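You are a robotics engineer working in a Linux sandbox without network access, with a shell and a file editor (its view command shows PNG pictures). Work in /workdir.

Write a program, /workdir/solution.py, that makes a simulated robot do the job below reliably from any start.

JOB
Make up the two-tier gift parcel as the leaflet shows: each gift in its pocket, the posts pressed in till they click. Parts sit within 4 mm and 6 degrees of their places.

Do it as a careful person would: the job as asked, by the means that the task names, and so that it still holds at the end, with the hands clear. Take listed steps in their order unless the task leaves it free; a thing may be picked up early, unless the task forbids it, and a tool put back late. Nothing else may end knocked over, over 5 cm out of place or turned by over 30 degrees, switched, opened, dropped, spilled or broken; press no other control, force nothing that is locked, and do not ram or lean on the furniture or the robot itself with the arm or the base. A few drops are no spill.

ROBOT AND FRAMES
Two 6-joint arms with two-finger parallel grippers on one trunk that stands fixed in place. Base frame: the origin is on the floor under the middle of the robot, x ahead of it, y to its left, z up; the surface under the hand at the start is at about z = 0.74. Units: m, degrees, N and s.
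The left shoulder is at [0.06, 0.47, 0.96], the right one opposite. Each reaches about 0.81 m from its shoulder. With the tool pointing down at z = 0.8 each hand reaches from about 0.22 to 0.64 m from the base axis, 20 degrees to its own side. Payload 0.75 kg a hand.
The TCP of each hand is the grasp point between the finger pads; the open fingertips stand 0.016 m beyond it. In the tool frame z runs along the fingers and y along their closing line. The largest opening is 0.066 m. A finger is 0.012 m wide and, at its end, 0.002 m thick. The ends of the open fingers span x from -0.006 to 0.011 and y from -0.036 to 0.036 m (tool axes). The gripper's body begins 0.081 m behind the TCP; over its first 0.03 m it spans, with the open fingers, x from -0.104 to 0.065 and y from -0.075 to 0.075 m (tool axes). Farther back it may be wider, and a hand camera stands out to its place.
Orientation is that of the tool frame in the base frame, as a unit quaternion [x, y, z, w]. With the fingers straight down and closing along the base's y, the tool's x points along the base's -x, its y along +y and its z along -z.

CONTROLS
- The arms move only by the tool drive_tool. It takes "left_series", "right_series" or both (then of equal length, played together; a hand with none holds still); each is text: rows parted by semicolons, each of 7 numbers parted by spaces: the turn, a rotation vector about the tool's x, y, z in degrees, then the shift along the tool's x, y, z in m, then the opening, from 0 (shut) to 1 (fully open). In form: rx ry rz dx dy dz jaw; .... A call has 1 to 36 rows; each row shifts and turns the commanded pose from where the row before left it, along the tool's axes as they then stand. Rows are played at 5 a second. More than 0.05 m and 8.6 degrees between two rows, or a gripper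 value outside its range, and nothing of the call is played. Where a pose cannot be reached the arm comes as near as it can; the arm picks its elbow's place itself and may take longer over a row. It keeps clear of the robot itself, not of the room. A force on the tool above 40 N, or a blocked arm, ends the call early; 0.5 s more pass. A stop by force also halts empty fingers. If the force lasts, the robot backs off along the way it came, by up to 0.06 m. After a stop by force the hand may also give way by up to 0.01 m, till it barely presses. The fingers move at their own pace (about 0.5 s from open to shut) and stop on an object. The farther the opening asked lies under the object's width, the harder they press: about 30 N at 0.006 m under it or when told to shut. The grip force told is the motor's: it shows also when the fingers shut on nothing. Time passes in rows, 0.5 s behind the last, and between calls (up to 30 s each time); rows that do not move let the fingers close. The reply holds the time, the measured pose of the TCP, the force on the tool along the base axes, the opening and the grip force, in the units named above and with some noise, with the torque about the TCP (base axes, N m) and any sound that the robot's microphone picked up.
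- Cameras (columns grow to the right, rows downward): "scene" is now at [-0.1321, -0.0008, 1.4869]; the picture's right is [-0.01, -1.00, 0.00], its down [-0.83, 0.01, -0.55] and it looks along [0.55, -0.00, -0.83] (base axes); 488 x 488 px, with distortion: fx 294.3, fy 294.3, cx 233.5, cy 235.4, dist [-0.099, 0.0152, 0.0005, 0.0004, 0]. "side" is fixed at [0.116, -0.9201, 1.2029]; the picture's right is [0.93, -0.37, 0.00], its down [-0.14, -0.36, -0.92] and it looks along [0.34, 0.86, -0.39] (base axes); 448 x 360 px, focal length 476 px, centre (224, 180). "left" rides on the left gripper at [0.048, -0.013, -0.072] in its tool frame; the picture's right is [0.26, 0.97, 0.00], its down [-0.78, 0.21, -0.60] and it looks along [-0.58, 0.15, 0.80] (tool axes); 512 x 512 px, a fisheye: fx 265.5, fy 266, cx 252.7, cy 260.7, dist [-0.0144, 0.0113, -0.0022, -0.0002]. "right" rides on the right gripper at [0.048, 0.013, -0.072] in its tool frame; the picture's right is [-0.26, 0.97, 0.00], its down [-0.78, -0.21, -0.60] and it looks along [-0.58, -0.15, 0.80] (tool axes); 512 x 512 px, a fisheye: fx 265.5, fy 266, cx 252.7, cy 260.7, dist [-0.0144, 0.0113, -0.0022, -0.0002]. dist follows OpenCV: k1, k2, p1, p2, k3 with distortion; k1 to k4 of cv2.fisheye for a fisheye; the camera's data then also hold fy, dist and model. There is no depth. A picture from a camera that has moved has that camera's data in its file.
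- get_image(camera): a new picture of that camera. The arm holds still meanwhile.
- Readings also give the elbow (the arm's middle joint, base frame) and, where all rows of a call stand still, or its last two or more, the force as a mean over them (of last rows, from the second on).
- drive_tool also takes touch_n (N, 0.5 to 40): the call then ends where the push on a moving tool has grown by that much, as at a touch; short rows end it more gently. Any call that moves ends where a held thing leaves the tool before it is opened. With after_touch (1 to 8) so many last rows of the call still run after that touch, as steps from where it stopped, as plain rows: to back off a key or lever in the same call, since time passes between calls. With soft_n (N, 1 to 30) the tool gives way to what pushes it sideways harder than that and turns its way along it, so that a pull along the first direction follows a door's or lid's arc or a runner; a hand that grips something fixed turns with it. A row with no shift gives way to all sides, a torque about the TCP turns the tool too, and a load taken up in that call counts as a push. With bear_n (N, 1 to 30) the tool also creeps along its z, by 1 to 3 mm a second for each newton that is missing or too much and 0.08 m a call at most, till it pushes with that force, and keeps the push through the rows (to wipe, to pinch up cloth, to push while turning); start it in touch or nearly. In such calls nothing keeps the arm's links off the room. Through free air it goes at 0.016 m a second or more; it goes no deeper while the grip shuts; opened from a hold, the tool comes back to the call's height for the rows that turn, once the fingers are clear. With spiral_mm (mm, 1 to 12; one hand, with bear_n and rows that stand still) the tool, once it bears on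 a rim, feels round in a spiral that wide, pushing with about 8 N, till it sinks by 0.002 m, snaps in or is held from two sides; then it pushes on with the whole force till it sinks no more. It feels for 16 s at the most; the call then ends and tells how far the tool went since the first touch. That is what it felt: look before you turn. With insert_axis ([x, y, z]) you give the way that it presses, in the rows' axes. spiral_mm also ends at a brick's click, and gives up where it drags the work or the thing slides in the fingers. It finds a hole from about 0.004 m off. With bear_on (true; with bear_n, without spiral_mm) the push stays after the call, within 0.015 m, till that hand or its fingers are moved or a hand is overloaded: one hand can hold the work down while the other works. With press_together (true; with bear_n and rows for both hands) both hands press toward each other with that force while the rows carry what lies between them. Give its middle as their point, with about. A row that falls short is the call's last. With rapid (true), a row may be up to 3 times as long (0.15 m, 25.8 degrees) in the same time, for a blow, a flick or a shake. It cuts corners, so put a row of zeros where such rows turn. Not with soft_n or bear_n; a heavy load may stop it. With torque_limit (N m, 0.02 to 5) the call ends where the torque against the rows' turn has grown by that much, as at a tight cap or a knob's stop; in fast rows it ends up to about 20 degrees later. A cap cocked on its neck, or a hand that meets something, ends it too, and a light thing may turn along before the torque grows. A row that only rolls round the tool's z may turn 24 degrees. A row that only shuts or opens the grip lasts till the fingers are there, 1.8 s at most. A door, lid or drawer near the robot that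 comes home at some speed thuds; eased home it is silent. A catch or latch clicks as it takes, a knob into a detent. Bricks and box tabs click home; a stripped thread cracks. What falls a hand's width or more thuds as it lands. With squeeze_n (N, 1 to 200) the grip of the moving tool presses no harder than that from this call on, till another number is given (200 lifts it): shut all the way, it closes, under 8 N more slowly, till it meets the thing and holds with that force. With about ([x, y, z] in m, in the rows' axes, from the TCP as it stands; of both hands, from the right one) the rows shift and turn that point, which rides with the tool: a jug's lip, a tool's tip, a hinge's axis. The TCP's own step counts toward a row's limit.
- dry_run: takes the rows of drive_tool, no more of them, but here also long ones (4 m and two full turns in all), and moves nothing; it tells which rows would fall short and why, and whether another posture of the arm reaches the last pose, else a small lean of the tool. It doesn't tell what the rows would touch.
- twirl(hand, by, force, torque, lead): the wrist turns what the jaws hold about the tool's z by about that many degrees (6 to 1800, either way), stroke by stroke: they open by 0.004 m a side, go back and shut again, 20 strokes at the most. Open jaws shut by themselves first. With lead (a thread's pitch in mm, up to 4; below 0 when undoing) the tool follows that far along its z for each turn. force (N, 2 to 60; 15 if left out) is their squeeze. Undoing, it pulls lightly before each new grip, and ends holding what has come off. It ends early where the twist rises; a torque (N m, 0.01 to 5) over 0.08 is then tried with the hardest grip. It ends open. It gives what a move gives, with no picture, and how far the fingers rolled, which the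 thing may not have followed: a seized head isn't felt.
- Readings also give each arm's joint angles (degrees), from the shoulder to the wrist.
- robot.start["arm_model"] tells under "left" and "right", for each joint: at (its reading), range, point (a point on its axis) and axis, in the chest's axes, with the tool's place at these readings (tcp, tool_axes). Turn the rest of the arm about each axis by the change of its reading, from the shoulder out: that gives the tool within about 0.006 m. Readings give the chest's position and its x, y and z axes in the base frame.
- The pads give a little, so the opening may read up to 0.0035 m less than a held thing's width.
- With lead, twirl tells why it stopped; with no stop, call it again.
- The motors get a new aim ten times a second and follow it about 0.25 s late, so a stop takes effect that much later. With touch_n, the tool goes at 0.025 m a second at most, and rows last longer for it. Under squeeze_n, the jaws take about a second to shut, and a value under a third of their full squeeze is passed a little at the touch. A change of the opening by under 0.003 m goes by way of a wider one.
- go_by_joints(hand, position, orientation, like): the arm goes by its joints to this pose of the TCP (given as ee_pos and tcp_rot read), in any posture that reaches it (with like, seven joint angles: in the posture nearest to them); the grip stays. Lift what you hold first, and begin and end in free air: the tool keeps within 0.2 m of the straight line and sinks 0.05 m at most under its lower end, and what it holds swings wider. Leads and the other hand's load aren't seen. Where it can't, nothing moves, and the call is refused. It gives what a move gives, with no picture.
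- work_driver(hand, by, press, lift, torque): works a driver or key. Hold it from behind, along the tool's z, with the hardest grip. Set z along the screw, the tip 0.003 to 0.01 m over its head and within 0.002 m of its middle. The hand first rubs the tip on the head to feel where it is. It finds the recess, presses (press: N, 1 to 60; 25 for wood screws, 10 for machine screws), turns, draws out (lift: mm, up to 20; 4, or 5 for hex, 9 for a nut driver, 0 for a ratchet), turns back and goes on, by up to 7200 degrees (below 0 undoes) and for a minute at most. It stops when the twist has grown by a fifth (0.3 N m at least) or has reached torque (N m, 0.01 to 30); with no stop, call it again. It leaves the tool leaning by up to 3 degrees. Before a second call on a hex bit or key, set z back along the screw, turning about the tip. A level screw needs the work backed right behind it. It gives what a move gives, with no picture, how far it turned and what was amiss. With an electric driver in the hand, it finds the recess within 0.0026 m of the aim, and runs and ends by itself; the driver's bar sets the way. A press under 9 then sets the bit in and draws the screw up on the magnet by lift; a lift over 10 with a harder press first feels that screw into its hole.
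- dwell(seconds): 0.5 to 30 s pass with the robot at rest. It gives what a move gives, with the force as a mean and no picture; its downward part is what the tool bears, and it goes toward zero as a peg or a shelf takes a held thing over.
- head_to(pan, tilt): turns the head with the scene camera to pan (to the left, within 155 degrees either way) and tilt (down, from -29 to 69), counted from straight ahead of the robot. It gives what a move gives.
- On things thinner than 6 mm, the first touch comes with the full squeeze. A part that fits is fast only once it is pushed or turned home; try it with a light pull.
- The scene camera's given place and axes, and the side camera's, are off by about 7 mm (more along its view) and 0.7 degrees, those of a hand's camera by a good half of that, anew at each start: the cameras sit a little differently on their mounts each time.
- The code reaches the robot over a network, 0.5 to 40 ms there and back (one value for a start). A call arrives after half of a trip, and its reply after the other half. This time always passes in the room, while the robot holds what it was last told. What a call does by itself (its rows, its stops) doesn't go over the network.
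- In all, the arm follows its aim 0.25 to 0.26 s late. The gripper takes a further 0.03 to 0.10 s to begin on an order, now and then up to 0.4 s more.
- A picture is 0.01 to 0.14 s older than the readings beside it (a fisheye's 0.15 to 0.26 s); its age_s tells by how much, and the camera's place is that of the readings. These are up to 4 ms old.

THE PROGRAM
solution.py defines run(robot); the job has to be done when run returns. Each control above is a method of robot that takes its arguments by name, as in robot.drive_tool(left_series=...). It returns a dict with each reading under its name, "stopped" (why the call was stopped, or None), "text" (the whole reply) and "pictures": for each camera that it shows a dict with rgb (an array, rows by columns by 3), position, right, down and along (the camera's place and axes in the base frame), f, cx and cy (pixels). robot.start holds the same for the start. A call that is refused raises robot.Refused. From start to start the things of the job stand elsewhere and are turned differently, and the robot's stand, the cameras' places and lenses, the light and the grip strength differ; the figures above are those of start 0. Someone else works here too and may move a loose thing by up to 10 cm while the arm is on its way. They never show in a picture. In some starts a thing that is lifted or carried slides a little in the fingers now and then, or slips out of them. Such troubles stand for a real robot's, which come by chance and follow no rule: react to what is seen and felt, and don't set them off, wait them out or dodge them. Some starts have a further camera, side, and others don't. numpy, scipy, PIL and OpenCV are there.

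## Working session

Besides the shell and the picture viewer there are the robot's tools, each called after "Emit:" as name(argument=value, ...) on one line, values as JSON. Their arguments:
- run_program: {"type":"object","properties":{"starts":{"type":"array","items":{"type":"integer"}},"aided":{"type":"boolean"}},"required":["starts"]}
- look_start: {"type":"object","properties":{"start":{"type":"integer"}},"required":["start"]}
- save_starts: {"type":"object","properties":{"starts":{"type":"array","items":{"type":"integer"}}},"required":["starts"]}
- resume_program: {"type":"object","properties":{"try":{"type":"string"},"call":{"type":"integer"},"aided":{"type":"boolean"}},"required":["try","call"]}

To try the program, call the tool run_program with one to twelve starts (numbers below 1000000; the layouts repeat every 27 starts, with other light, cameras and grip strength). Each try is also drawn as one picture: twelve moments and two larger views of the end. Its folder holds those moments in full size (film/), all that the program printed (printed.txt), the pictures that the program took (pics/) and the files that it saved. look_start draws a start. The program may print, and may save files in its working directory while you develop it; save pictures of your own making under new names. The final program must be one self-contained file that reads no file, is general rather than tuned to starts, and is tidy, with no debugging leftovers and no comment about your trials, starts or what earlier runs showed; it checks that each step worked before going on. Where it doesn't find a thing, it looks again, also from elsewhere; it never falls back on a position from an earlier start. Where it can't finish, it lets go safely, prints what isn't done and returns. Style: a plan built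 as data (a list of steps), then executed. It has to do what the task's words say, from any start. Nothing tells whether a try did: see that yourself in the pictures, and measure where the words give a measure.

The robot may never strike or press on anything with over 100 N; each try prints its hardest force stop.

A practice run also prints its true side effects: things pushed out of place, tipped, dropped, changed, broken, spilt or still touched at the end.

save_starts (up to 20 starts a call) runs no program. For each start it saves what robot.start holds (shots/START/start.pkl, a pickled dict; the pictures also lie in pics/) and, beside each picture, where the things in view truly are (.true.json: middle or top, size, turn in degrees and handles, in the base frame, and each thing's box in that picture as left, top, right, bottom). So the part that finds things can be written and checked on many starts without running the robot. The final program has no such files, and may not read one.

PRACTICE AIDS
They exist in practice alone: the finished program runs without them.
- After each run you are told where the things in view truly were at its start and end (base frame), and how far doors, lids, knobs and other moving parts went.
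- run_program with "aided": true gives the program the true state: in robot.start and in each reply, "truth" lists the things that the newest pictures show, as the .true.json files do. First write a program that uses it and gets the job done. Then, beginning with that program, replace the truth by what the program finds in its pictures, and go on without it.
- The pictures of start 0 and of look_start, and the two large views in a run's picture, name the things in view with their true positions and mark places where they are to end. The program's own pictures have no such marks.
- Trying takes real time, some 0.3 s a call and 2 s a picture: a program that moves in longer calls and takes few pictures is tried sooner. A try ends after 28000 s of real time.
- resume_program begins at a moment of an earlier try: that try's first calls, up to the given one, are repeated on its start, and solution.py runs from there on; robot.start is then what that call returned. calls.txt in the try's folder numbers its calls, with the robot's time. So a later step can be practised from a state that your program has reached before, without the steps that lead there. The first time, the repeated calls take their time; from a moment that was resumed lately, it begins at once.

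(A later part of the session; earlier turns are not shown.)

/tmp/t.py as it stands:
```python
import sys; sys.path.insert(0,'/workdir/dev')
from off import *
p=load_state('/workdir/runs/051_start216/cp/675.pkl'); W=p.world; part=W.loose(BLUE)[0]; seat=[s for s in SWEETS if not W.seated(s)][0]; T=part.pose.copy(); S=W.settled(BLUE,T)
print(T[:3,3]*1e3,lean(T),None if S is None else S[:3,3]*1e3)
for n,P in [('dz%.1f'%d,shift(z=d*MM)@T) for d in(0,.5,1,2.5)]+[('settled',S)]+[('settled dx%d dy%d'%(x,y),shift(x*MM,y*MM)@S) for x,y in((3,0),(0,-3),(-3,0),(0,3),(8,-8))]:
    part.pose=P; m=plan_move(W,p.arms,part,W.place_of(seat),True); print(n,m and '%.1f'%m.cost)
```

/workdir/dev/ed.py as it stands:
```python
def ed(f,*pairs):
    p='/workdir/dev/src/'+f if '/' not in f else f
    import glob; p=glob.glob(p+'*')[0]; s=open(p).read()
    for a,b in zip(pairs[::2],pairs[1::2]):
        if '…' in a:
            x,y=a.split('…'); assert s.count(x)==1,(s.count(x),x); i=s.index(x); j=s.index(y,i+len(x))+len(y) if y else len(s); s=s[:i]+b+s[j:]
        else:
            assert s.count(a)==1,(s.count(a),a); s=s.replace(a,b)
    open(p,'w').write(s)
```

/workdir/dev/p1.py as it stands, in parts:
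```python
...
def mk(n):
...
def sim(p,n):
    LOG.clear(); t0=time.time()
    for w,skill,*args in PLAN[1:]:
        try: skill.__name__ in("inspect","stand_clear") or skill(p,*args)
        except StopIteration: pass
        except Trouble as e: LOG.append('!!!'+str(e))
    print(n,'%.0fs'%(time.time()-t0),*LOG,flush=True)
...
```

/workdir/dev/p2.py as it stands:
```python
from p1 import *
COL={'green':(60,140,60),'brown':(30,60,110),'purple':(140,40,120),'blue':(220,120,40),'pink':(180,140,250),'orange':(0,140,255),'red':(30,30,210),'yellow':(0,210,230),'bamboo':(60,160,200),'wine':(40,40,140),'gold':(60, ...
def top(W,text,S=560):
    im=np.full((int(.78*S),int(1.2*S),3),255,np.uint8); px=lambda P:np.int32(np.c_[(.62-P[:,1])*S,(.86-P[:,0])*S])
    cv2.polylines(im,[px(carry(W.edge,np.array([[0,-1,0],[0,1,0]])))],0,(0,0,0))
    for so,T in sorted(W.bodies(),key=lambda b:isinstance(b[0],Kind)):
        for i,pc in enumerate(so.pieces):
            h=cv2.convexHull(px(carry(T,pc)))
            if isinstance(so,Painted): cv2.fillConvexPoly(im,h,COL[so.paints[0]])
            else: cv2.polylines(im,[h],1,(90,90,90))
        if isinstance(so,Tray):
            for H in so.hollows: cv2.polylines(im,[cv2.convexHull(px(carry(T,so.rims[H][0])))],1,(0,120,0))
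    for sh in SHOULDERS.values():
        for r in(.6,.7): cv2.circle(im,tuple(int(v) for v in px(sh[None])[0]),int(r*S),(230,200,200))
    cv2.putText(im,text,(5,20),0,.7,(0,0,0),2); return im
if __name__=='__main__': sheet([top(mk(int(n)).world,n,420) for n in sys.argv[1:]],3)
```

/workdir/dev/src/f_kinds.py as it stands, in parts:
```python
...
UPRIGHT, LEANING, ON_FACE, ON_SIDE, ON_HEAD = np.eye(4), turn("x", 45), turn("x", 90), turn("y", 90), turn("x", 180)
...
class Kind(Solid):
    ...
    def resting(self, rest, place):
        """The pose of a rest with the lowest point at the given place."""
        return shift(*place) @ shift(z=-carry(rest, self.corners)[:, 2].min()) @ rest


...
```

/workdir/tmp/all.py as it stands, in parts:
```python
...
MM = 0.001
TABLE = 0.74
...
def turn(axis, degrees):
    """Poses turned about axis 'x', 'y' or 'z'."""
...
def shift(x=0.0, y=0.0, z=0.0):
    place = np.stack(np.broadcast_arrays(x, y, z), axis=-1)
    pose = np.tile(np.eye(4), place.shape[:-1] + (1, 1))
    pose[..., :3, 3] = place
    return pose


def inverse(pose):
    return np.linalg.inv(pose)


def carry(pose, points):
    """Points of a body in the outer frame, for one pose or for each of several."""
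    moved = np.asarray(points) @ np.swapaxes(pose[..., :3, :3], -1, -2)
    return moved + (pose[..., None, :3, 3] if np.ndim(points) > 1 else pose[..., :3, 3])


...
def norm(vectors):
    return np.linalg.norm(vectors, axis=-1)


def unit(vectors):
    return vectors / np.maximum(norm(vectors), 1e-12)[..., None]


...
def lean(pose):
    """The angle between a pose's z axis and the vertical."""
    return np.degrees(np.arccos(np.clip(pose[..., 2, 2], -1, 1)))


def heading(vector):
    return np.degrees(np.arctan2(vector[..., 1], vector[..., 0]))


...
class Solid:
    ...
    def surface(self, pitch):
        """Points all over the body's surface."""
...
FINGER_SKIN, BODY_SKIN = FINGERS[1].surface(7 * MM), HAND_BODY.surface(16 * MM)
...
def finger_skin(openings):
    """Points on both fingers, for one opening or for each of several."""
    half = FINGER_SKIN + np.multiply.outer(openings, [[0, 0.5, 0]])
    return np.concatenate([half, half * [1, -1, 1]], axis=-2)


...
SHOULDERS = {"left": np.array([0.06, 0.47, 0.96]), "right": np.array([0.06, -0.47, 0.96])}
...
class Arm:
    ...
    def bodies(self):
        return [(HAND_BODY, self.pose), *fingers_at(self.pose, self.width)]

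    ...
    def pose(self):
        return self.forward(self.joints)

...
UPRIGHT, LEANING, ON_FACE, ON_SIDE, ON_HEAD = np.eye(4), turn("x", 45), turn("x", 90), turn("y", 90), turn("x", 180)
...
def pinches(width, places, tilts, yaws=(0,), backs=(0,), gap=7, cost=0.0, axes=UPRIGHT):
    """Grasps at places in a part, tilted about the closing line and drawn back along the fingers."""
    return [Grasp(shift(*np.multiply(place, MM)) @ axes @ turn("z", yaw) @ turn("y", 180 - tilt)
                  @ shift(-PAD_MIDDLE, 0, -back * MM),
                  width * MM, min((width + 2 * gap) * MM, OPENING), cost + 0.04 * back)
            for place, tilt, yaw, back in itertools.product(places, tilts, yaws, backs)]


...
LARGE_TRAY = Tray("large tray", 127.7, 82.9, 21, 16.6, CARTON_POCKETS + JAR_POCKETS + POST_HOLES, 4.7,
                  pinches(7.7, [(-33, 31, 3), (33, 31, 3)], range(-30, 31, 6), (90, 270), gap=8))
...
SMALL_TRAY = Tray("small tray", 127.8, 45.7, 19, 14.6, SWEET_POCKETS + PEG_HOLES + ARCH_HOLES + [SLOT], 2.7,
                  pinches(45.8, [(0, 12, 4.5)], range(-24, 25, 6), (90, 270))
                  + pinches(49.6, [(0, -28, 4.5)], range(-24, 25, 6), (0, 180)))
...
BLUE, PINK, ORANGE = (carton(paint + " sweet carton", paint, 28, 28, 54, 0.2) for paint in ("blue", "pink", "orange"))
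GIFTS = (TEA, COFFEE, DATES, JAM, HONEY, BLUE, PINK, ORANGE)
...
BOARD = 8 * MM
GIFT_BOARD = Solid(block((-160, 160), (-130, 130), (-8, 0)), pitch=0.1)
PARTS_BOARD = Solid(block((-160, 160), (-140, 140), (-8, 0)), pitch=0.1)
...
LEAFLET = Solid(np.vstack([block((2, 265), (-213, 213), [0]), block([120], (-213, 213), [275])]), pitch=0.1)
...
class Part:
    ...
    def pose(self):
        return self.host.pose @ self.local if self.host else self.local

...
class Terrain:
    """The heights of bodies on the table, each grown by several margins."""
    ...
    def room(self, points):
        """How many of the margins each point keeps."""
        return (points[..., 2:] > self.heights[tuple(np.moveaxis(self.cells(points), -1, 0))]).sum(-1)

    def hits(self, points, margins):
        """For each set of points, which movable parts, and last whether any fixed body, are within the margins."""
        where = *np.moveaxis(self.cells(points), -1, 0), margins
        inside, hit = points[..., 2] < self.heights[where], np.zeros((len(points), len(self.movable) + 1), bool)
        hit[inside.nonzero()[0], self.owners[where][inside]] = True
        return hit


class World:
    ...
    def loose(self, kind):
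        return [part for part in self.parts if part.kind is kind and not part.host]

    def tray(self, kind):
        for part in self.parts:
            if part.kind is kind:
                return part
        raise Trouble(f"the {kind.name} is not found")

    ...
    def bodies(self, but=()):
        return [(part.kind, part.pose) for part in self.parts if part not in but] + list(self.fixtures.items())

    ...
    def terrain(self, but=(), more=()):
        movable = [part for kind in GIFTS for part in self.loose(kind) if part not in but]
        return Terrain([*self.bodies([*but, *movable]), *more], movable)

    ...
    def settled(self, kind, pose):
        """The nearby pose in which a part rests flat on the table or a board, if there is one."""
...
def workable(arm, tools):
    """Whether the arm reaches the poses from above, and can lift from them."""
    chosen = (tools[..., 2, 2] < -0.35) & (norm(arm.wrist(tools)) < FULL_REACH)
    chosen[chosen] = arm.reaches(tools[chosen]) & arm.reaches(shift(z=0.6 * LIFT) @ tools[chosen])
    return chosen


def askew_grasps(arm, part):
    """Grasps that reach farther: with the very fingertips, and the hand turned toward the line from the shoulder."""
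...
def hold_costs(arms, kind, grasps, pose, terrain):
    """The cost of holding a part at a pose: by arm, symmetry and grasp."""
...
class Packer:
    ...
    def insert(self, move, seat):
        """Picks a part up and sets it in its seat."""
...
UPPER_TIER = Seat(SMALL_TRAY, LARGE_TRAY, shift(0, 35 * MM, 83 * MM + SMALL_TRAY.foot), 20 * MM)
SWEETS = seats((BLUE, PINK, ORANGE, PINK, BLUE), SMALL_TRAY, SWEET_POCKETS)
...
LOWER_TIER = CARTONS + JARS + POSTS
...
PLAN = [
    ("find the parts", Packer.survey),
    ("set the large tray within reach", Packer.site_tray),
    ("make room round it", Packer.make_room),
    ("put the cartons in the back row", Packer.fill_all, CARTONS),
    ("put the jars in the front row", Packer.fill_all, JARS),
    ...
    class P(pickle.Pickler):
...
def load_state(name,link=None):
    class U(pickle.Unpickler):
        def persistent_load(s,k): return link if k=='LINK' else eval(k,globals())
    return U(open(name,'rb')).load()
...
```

View /workdir/tmp/m.png

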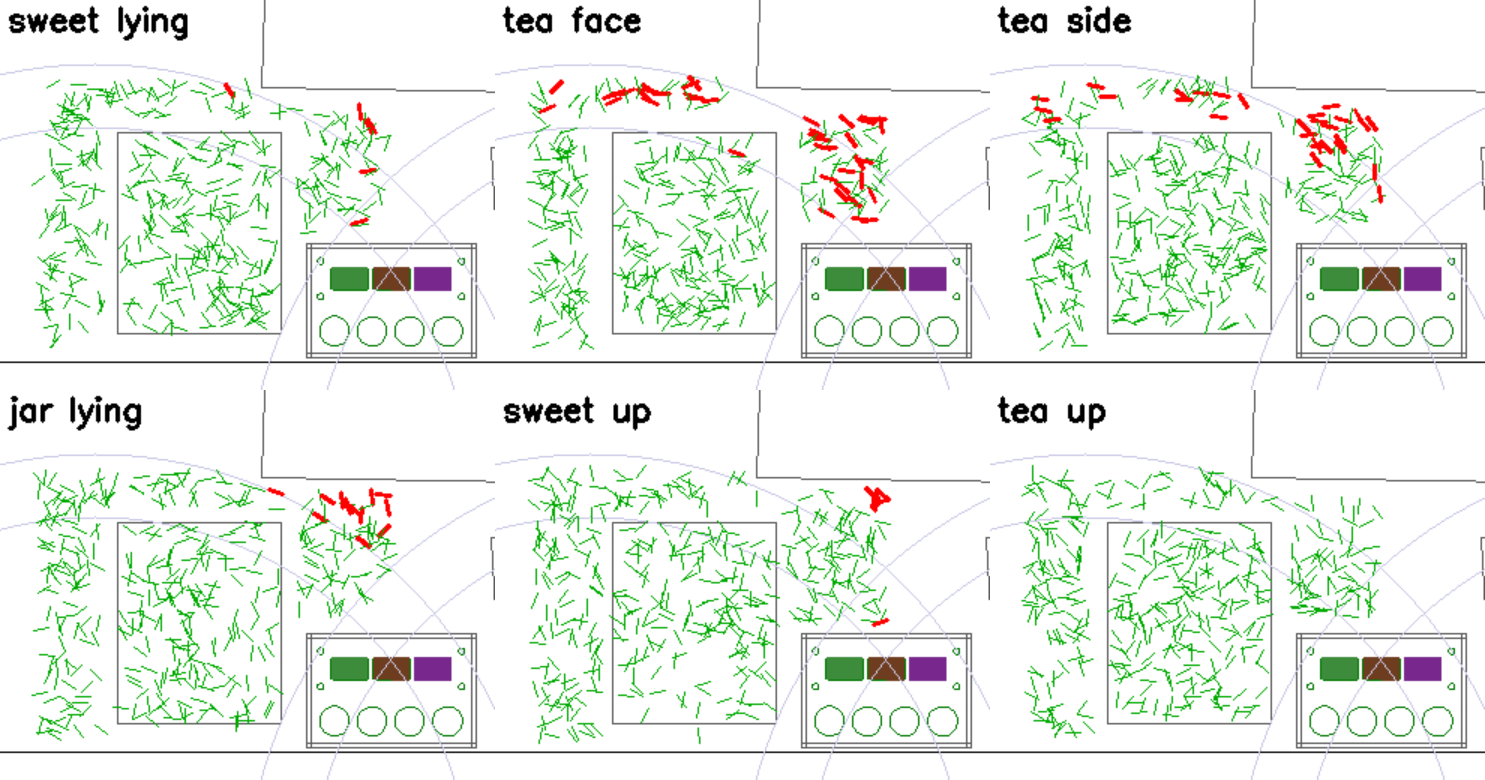

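```bash
cd /workdir/dev; cp -r src src_051; cat > e1.py <<'E'
from ed import ed
ed('f_',"range(60, 301, 6), backs=(6,), cost=1.0)","range(60, 301, 6), backs=(6, 15), cost=1.0)",
"""        grasps += pinches(height, [(0, 0, 0), (0, 0, 5)], range(-60, 61, 10), backs=(3, 9), cost=1.0, axes=ON_FACE)""",
"""        grasps += pinches(height, [(0, 0, 0), (0, 0, 5)], range(-60, 61, 10), backs=(3, 9, 15), cost=1.0, axes=ON_FACE)""")
E
python3 e1.py; python3 /tmp/t.py; cat > /tmp/t4.py <<'E'
import sys; sys.path.insert(0,'/workdir/dev')
from p2 import *
S=1100; im=np.full((int(.78*S),int(1.2*S),3),255,np.uint8); px=lambda P:np.int32(np.c_[(.62-P[:,1])*S,(.86-P[:,0])*S])
for n in range(27):
    W=mk(n).world; B=W.fixtures[GIFT_BOARD]; D=shift(.48,.3,.748)@inverse(B)
    L,Sm=W.tray(LARGE_TRAY).pose,W.tray(SMALL_TRAY).pose; PB=W.fixtures[PARTS_BOARD]
    print(n,B[:2,3],'L',(D@L)[:2,3]*1e3,'%.0f'%heading(L[:3,0]),'PB',(D@PB)[:2,3]*1e3,'%.0f'%heading(PB[:3,0]),'S',(D@Sm)[:2,3]*1e3,'%.0f'%heading(Sm[:3,0]),'minsep %.0f'%(1e3*min(norm((a.pose-b.pose)[:2,3]) for a in W.parts for b in W.parts if a is not b and a.kind in GIFTS and b.kind in GIFTS)))
    for q in W.parts:
        if q.kind in GIFTS: cv2.circle(im,tuple(map(int,px((D@q.pose)[None,:3,3])[0])),5,{4:(255,0,0),2:(0,150,0),0:(0,0,255)}[q.kind.turns],-1 if lean(q.pose)<30 else 1)
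        elif isinstance(q.kind,Tray): cv2.polylines(im,[cv2.convexHull(px(carry(D@q.pose,q.kind.corners)))],1,(200,200,200))
    for k in GIFT_BOARD,LEAFLET: cv2.polylines(im,[cv2.convexHull(px(carry(D@W.fixtures[k],k.corners)))],1,(0,0,0))
cv2.imwrite('/workdir/tmp/m.png',im[:700])
E
python3 /tmp/t4.py
```

```text
[591.83 130.04 751.45] 90.80108194327484 [591.83 130.04 754.  ]
dz0.0 None
dz0.5 None
dz1.0 None
dz2.5 None
settled 12.8
settled dx3 dy0 12.6
settled dx0 dy-3 None
settled dx-3 dy0 None
settled dx0 dy3 12.6
settled dx8 dy-8 None
0 [0.47 0.3 ] L [456. -30.] -170 PB [ 479.29 -310.37] 4 S [ 369. -364.] -100 minsep 59
1 [0.48 0.2 ] L [421.   1.] 89 PB [ 482. -304.] 0 S [ 387. -304.] -90 minsep 68
2 [0.48 0.2 ] L [487. -16.] -161 PB [ 482. -304.] 0 S [ 394. -359.] 88 minsep 67
3 [0.48 0.35] L [479.   9.] 83 PB [ 477. -302.] 0 S [ 367. -360.] 103 minsep 83
4 [0.43 0.25] L [481.  -7.] -89 PB [ 482. -304.] 0 S [ 387. -304.] -90 minsep 50
5 [0.49 0.3 ] L [510.  12.] -95 PB [ 481.16 -301.72] -3 S [ 348. -389.] 94 minsep 63
6 [0.45 0.25] L [509. -25.] 4 PB [ 475.02 -304.09] 1 S [ 389. -291.] -76 minsep 64
7 [0.48 0.3 ] L [515. -26.] -170 PB [ 482. -304.] 0 S [ 385. -321.] 75 minsep 63
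8 [0.47 0.2 ] L [492.   1.] -90 PB [ 480.16 -307.28] 3 S [ 429. -326.] -85 minsep 62
9 [0.48 0.2 ] L [482.   1.] -90 PB [ 478.02 -298.91] -1 S [ 383. -297.] -91 minsep 64
10 [0.43 0.3 ] L [486.   2.] -91 PB [ 482. -304.] 0 S [ 387. -304.] -90 minsep 78
11 [0.48 0.3 ] L [489.  -5.] -10 PB [ 482. -304.] 0 S [ 387. -304.] -90 minsep 56
12 [0.53 0.35] L [499.  40.] 170 PB [ 482. -304.] 0 S [ 385. -281.] -111 minsep 59
13 [0.48 0.3 ] L [463.  27.] 169 PB [ 483.02 -295.91] -1 S [ 379. -393.] 74 minsep 66
14 [0.47 0.3 ] L [492.   1.] -90 PB [ 482.02 -305.09] 1 S [ 387. -309.] -89 minsep 68
15 [0.48 0.2 ] L [486. -10.] -88 PB [ 478. -307.] 0 S [ 383. -308.] -90 minsep 72
16 [0.43 0.25] L [458.  38.] -176 PB [ 482. -304.] 0 S [ 385. -280.] -90 minsep 68
17 [0.48 0.3 ] L [470.   2.] 26 PB [ 482. -304.] 0 S [ 387. -304.] -90 minsep 47
18 [0.43 0.25] L [472.  -2.] -92 PB [ 482. -304.] 0 S [ 371. -355.] -104 minsep 59
19 [0.48 0.3 ] L [494.  -4.] -94 PB [ 482. -304.] 0 S [ 387. -304.] -90 minsep 63
20 [0.43 0.2 ] L [486.  -2.] -94 PB [ 482. -304.] 0 S [ 383. -402.] 100 minsep 66
21 [0.48 0.3 ] L [484.   2.] -92 PB [ 482. -304.] 0 S [ 387. -304.] -90 minsep 60
22 [0.43 0.35] L [482.   1.] -90 PB [ 482. -304.] 0 S [ 387. -304.] -90 minsep 55
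23 [0.48 0.25] L [514.  43.] 1 PB [ 482. -304.] 0 S [ 387. -304.] -90 minsep 66
24 [0.48 0.2 ] L [482.   1.] -90 PB [ 482. -304.] 0 S [ 395. -286.] -96 minsep 60
25 [0.43 0.2 ] L [474.  -8.] 15 PB [ 482. -304.] 0 S [ 387. -304.] -90 minsep 76
26 [0.43 0.2 ] L [531.  11.] -96 PB [ 484.02 -303.09] 1 S [ 400. -369.] 83 minsep 63
```

View /workdir/tmp/m.png

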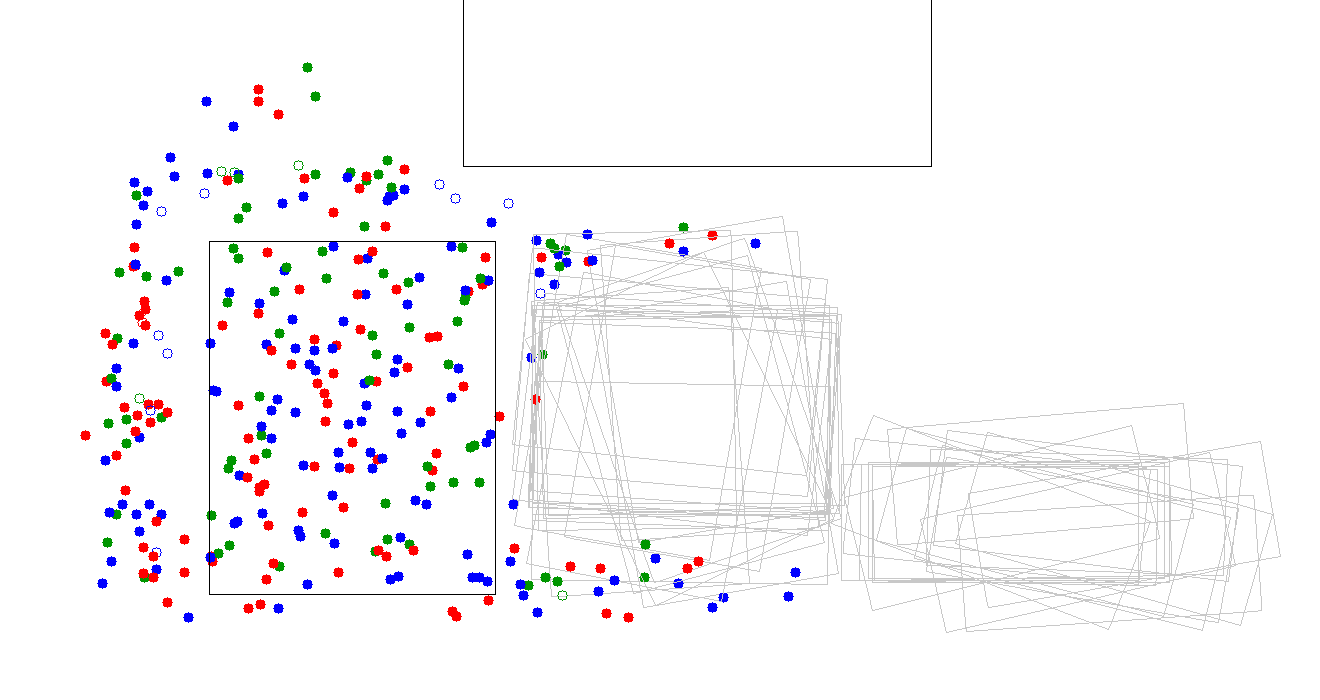

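```bash
cd /workdir/dev; cat > /tmp/t2.py <<'E'
import sys; sys.path.insert(0,'/workdir/dev')
from off import *
p=load_state('/workdir/runs/051_start216/cp/675.pkl'); W=p.world; part=W.loose(BLUE)[0]; T=part.pose.copy()
ter=W.terrain([part]); kind=part.kind; arm=p.arms[0]
for i,g in enumerate(kind.grasps):
    t=T@kind.symmetries[2]@g.pose
    if g.width>.05 and workable(arm,t[None])[0] and abs(g.pose[2,3])<.001 and i<330:
        F,B=carry(t,finger_skin(g.opening)),carry(t,BODY_SKIN); f,b=ter.room(F),ter.room(B)
        print(i,'tilt %.0f'%(180-lean(t)),g.cost,'finger',f.min(),F[f.argmin()]*1e3,'body',b.min(),B[b.argmin()]*1e3)
import re
for f in sorted(glob.glob('/workdir/runs/051_start216/cp/*.pkl'),key=lambda f:int(re.findall(r'\d+',f)[-1]))[1:4]:
    p=load_state(f); world,arms=p.world,p.arms
    parcel = [(seat.kind, world.tray(LARGE_TRAY).pose @ seat.in_parcel) for seat in LOWER_TIER + [UPPER_TIER] + SWEETS]
    for part in world.loose(BLUE):
        grasps = part.kind.grasps + askew_grasps(arms[0], part); extras = [grasp.cost for grasp in grasps]
        print(f,part.pose[:3,3]*1e3,world.tray(LARGE_TRAY).pose[:3,3]*1e3,[np.min(hold_costs(arms, part.kind, grasps, part.pose, world.terrain([part], more)) + extras) for more in ([], parcel)])
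E
python3 /tmp/t2.py
```

```text
265 tilt 51 1.12 finger 0 [589.61  96.47 739.99] body 0 [444.68 199.14 740.71]
266 tilt 51 1.3599999999999999 finger 0 [592.36 174.03 749.31] body 0 [440.21 200.39 744.51]
267 tilt 51 1.6 finger 1 [594.51 169.83 750.63] body 0 [435.74 201.63 748.31]
268 tilt 41 1.12 finger 0 [587.68  97.05 738.89] body 0 [463.4  193.6  746.64]
269 tilt 41 1.3599999999999999 finger 1 [583.91  98.09 743.45] body 0 [451.62 136.23 857.23]
270 tilt 41 1.6 finger 2 [580.14  99.12 748.  ] body 0 [457.97 134.49 849.56]
271 tilt 31 1.12 finger 0 [585.59  97.67 738.17] body 0 [474.18 129.4  874.13]
272 tilt 31 1.3599999999999999 finger 1 [582.63  98.46 743.33] body 1 [469.97 138.97 789.55]
273 tilt 31 1.6 finger 2 [594.54 169.78 753.64] body 1 [468.   138.61 853.58]
274 tilt 21 1.12 finger 0 [583.4   98.31 737.83] body 1 [476.94 135.96 856.37]
275 tilt 21 1.3599999999999999 finger 1 [581.35  98.83 743.44] body 0 [474.88 136.48 861.98]
276 tilt 21 1.6 finger 2 [594.93 169.64 755.1 ] body 0 [472.83 137.   867.6 ]
277 tilt 11 1.12 finger 0 [581.2   98.96 737.89] body 1 [466.72 138.77 868.46]
278 tilt 11 1.3599999999999999 finger 1 [580.11  99.19 743.79] body 1 [465.63 139.   874.35]
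279 tilt 11 1.6 finger 2 [597.8  166.49 751.81] body 1 [473.61 137.3  831.12]
/workdir/runs/051_start216/cp/70.pkl [533.9  139.06 765.29] [453.47 -28.28 761.46] [np.float64(0.10041189569485336), np.float64(0.10041189569485336)]
/workdir/runs/051_start216/cp/70.pkl [591.83 130.04 751.45] [453.47 -28.28 761.46] [np.float64(2.4919092484845), np.float64(2.4919092484845)]
/workdir/runs/051_start216/cp/91.pkl [533.9  139.06 765.29] [385.2   -3.31 760.73] [np.float64(0.10041189569485336), np.float64(0.24738557914221812)]
/workdir/runs/051_start216/cp/91.pkl [591.83 130.04 751.45] [385.2   -3.31 760.73] [np.float64(2.088808805399878), np.float64(3.55248033100204)]
/workdir/runs/051_start216/cp/136.pkl [533.9  139.06 765.29] [385.2   -3.31 760.73] [np.float64(0.10041189569485336), np.float64(0.6012902282408178)]
/workdir/runs/051_start216/cp/136.pkl [591.83 130.04 751.45] [385.2   -3.31 760.73] [np.float64(2.088808805399878), np.float64(3.55248033100204)]
```

```bash
cd /workdir/dev; cp src_051/f_kinds.py src/; cat > e1.py <<'E'
from ed import ed
ed('i_','''    """Whether a part will be much harder to pick up once the parcel has grown."""
    parcel = [(seat.kind, world.tray(LARGE_TRAY).pose @ seat.in_parcel) for seat in LOWER_TIER + [UPPER_TIER] + SWEETS]
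''','''    """Whether a part will be much harder to pick up once the parcel has grown, and perhaps crept a little nearer."""
    site = world.tray(LARGE_TRAY).pose
    site = shift(*5 * MM * unit((part.pose - site)[:2, 3])) @ site
    parcel = [(seat.kind, site @ seat.in_parcel) for seat in LOWER_TIER + [UPPER_TIER] + SWEETS]
''')
E
python3 e1.py; cat > rl.py <<'E'
# planner on invented layouts: rl.py FROM TO
from p2 import *
import copy
BASE=[mk(n).world for n in range(27)]
POOL=np.array([(inverse(W.fixtures[GIFT_BOARD])@q.pose)[:2,3] for W in BASE for q in W.parts if q.kind in GIFTS and lean(q.pose)<30])
def invent(seed):
    rng=np.random.default_rng(seed); p=mk(seed%27); W=p.world; B=W.fixtures[GIFT_BOARD]
    gifts=[q for q in W.parts if q.kind in GIFTS]; W.parts=[q for q in W.parts if q not in gifts]
    for k in LARGE_TRAY,SMALL_TRAY:
        t=W.tray(k); W.parts.remove(t); ter=Terrain(W.bodies())
        for _ in range(30):
            V=BASE[rng.integers(27)]; F=GIFT_BOARD if k is LARGE_TRAY else PARTS_BOARD
            T=shift(*rng.normal(0,.005,2))@W.fixtures[F]@inverse(V.fixtures[F])@V.tray(k).pose@turn('z',rng.normal(0,4)+180*(rng.random()<.25))
            if not ter.hits(carry(shift(z=.003)@T,k.surface(.005))[None],0).any(): t.pose=T; break
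        W.parts.append(t)
    for q in gifts:
        ter=Terrain(W.bodies()); lying=rng.random()<.06
        while 1:
            if lying:
                a=90*rng.integers(4); h=(.16,.13) if a%180==0 else (.13,.16)
                T=B@turn('z',a)@shift(h[0]+rng.uniform(.035,.07),rng.uniform(-h[1],h[1]))@turn('z',90+rng.uniform(-38,38)); rest=ON_FACE if rng.random()<.9 else q.kind.rests[-1]
            else: T=B@shift(*POOL[rng.integers(len(POOL))]+rng.normal(0,.008,2))@turn('z',rng.uniform(0,360)); rest=UPRIGHT
            T[2,3]=0
            if norm((T[:3,3]-SHOULDERS['left'])[:2])>.72: continue
            for z in TABLE,TABLE+BOARD:
                X=W.settled(q.kind,T@q.kind.resting(rest,(0,0,z)))
                if X is not None: break
            if X is None or ter.hits(carry(shift(z=.003)@X,q.kind.shell)[None],0).any() or any(norm((X-o.pose)[:2,3])<.056 for o in W.parts if o.kind in GIFTS): continue
            q.pose=X; W.parts.append(q); break
    return p
def jolt(p): t=p.world.tray(LARGE_TRAY); t.pose=shift(*np.random.default_rng(1).normal(0,.002,2))@t.pose
PLAN.insert(3,('jolt',jolt))
if __name__=='__main__':
    for n in range(*map(int,sys.argv[1:3])): sim(invent(n),n)
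E
(timeout 1700 python3 rl.py 0 60 > /tmp/rl0.txt 2>&1 &) ; timeout 560 python3 rl.py 60 120 > /tmp/rl1.txt 2>&1; cat /tmp/rl0.txt /tmp/rl1.txt | cut -c1-230
```

```text
0 18s site(370 -1 -90 c6.0 b1 l t18) -hon:L3.3[0,0] site(370 -1 -90 c4.8 b0 l t18)
1 19s site(380 -68 -90 c14.8 b0 r t6) dat:L6.1[48,48] tea:L9.5[0,0] hon:L5.0[36,36] blu:L7.0[48,48] pin:L4.9[36,36]
2 30s site(380 -68 -90 c16.0 b2 r t0) -cof:L3.3[6,6] site(380 -68 -90 c14.8 b1 r t0) -pin:L3.7[0,0] site(380 -68 -90 c13.6 b0 r t0) dat:L6.4[36,36] blu:L7.4[48,48] pin:L4.8[36,36] pin:L7.0[42,48]
3 13s site(380 43 90 c5.9 b1 l t0) -ora:L3.3[0,0] site(380 43 90 c4.7 b0 l t0)
4 30s site(330 -18 -90 c7.9 b3 r t0) -tea:L3.3[0,0] site(330 -18 -90 c6.7 b2 r t0) -dat:L3.6[6,6] site(330 -18 -90 c5.5 b1 r t0) -hon:L3.4[12,12] site(330 -18 -90 c4.3 b0 r t0)
5 13s site(435 23 180 c8.2 b1 r t18) -blu:L3.3[0,0] site(435 23 180 c7.0 b0 r t18) tea:L4.7[30,30] jam:L6.4[42,42]
6 48s site(395 12 180 c9.5 b4 r t0) -cof:L6.7[18,18] site(395 12 180 c8.3 b3 r t0) -jam:L3.3[0,0] site(395 12 180 c7.1 b2 r t0) -blu:R3.5[0,0] site(395 12 180 c5.9 b1 r t0) -ora:L3.3[0,0] site(395 12 180 c4.7 b0 r t0) cof:L9.4[30,
7 37s site(380 12 -90 c9.4 b2 l t6) -jam:L7.2[36,54] site(380 12 -90 c8.2 b1 l t6) -jam:L3.9[30,30] site(380 12 -90 c7.0 b0 l t6) jam:L7.1[42,48] pos:R4.8[36,36] pin:L11.5[36,36] pin:L6.0[48,42]
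8 24s site(370 -70 -90 c14.3 b2 r t0) -cof:L3.3[0,0] site(370 -70 -90 c13.1 b1 r t0) -pin:L3.6[12,12] site(370 -70 -90 c11.9 b0 r t0) jam:L6.8[42,42] blu:L6.3[42,42]
9 33s site(380 -75 -90 c18.4 b1 r t0) -dat:L3.3[0,0] site(380 -75 -90 c17.2 b0 r t0) dat:L8.0[0,0] dat:L4.8[48,48] blu:L7.9[48,48] pin:L5.0[42,42] pin:L12.1[42,42] pin:L5.7[54,36] blu:L9.3[6,6] blu:L5.6[42,48]
10 24s site(330 12 -90 c6.5 b2 r t6) -hon:L3.3[0,0] site(330 12 -90 c5.3 b1 r t6) -ora:L3.4[12,12] site(330 12 -90 c4.1 b0 r t6) -hon:L3.3[0,0]
11 31s site(380 -8 -90 c7.5 b2 l t18) -pin:L3.3[0,0] site(380 -8 -90 c6.3 b1 l t18) -ora:L3.3[0,0] site(380 -8 -90 c5.1 b0 l t18) hon:L14.0[42,48] hon:L7.3[44,48]
12 16s site(430 62 90 c14.4 b1 l t6) -tea:L3.3[0,0] site(430 62 90 c13.2 b0 l t6) hon:L5.2[6,6] jam:L5.6[42,42] pos:R5.9[54,54] pos:R6.0[42,42] sig:R5.0[24,24]
13 19s site(425 26 180 c7.7 b1 r t12) -blu:L3.3[0,0] site(425 26 180 c6.5 b0 r t12) jam:L10.2[6,6] jam:L6.1[54,36]
14 15s site(370 1 -90 c4.9 b0 l t18) pin:L5.9[42,48] blu:L9.3[6,6] blu:L5.6[42,48]
15 31s site(380 -70 -90 c17.1 b2 r t0) -cof:L3.3[0,0] site(380 -70 -90 c15.9 b1 r t0) -jam:L3.3[0,0] site(380 -70 -90 c14.7 b0 r t0) dat:L5.0[42,42] cof:L8.2[0,0] cof:L5.0[48,42] blu:L7.1[48,48] pin:L4.9[36,36]
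16 26s site(330 -18 -90 c6.8 b2 r t0) -cof:L3.3[0,0] site(330 -18 -90 c5.6 b1 r t0) -blu:L3.3[0,0] site(330 -18 -90 c4.4 b0 r t0) ora:L4.7[30,30]
17 20s site(380 32 90 c4.9 b0 l t6) cof:L14.9[30,30] cof:L9.2[30,60]
18 36s site(365 -48 -75 c6.6 b1 r t0) -tea:R5.0[42,42] site(365 -48 -75 c5.4 b0 r t0) cof:L7.6[24,24] tea:R7.6[42,42] ora:L5.8[18,18] pin:L10.7[18,18] pin:L5.7[54,36]
19 42s site(380 -8 -90 c6.3 b1 l t24) -hon:L4.3[0,0] site(380 -8 -90 c5.1 b0 l t24) dat:L5.4[48,48] hon:L7.2[44,48]
60 23s site(350 -38 -90 c6.0 b1 r t0) -blu:L3.3[0,0] site(350 -38 -90 c4.8 b0 r t0) pin:L10.3[30,30] pin:L5.7[54,36] blu:L9.7[18,18] blu:L5.6[42,48]
61 25s site(380 2 -90 c7.1 b1 l t6) -hon:L8.0[42,42] site(380 2 -90 c5.9 b0 l t6) -pin:L3.3[0,0] dat:L11.5[18,18] dat:L6.1[30,60]
62 18s site(370 -70 -90 c12.8 b0 r t0) dat:L4.7[42,42] tea:L14.7[42,48]b -jam:L3.3[0,0] tea:L9.0[36,54] jam:L5.8[42,42] blu:L6.2[42,42]
63 28s site(380 -75 -90 c20.0 b2 r t24) -blu:R12.1[54,54] site(380 -75 -90 c18.8 b1 r t24) -pin:L5.0[42,42] site(380 -75 -90 c17.6 b0 r t24) -hon:L3.3[0,0] dat:L5.5[42,42] hon:L4.7[36,36] blu:R5.3[42,42] pin:L5.0[42,42]
64 43s tea:L24.6[42,42]bb -cof:L3.5[12,12] tea:L17.2[42,42]b -pin:L3.3[0,0] tea:L12.5[42,42] tea:L4.8[42,48] hon:L11.8[36,36] hon:L7.0[42,48]
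65 30s site(380 -8 -90 c5.2 b0 l t18) tea:L21.9[42,42]b -hon:L3.3[6,6] tea:L15.7[42,42] tea:L9.1[42,48]
66 13s site(430 62 90 c13.2 b0 l t6) tea:L10.3[6,6]b -cof:L3.9[18,18] hon:L5.0[36,36] pos:R5.9[54,54] pos:R6.0[42,42] pin:L5.3[42,42] sig:R5.0[24,24]
67 35s site(380 6 -90 c6.5 b1 l t18) -hon:L3.3[0,0] site(380 6 -90 c5.3 b0 l t18) cof:L7.9[30,30] jam:L15.3[42,48] jam:L7.0[42,48] pin:L9.6[0,0] pin:L5.9[48,42]
68 10s site(415 21 180 c4.9 b0 r t6)
69 49s site(380 -70 -90 c15.6 b0 r t6) -cof:L20.9[42,42]bb -hon:L3.3[6,6] -cof:L16.4[42,42]b -pin:L3.9[30,30] dat:L8.8[18,18] dat:L4.6[42,42] cof:L21.2[42,42] cof:L10.2[24,66] blu:L7.4[48,48] pin:L4.9[36,36]
70 30s site(375 22 0 c6.5 b1 l t6) -ora:L3.3[0,0] site(375 22 0 c5.3 b0 l t6) dat:L12.4[30,30] dat:R6.9[24,66] hon:L5.3[18,18] jam:L6.7[42,42] jam:L8.9[36,54] pin:L6.2[36,54]
71 18s site(425 32 180 c6.7 b1 r t0) -cof:L3.5[18,18] site(425 32 180 c5.5 b0 r t0) tea:L4.8[36,54]
72 37s site(330 -18 -90 c7.8 b2 r t6) -cof:L3.7[0,0] site(330 -18 -90 c6.6 b1 r t6) -blu:R4.1[30,30] site(330 -18 -90 c5.4 b0 r t6) jam:L11.9[24,24] jam:L7.1[48,42]
73 23s site(425 32 180 c7.6 b1 r t18) -dat:L3.3[0,0] site(425 32 180 c6.4 b0 r t18) -pin:L3.8[24,24] tea:L5.2[48,48] ora:L9.6[18,18] ora:L5.7[54,36]
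74 33s site(330 -68 -90 c8.1 b2 r t0) -tea:L3.3[0,0] site(330 -68 -90 c6.9 b1 r t0) -dat:L4.7[12,12] site(330 -68 -90 c5.7 b0 r t0) hon:L5.3[24,24] hon:L7.1[30,30] blu:L4.9[36,36] pin:L10.9[36,36] pin:L5.7[54,36] blu:L5.8[30,60]
75 14s site(380 32 90 c5.3 b0 l t0) tea:L9.8[12,12] tea:L5.2[42,48] jam:L4.7[30,30]
76 23s site(330 52 90 c6.6 b2 l t0) -jam:L3.3[0,0] site(330 52 90 c5.4 b1 l t0) -hon:L3.3[0,0] site(330 52 90 c4.2 b0 l t0)
77 20s site(425 12 180 c6.9 b0 r t0) tea:L4.7[30,30] dat:L8.3[42,42] jam:L7.1[42,42] blu:L6.8[54,54]
78 32s site(380 -68 -90 c14.4 b1 r t0) -ora:L14.8[42,42]b -tea:L3.4[12,12] site(380 -68 -90 c14.4 b1 r t0) -ora:L9.7[42,42] site(380 -68 -90 c13.2 b0 r t0) dat:L5.8[36,36] cof:L5.3[48,48] hon:L6.4[42,42] jam:L5.5[30,30] blu:L7.5[4
```

```bash
cd /workdir/dev; python3 fin.py; cp ../solution.py final_052.py; (timeout 2400 python3 rl.py 79 160 > /tmp/rl2.txt 2>&1 &)
```

```text
2268 lines; long []
debug []
unused ['_', 'run']
  outline {'eye'}
  contrast {'kinds'}
  contrast {'view'}
```

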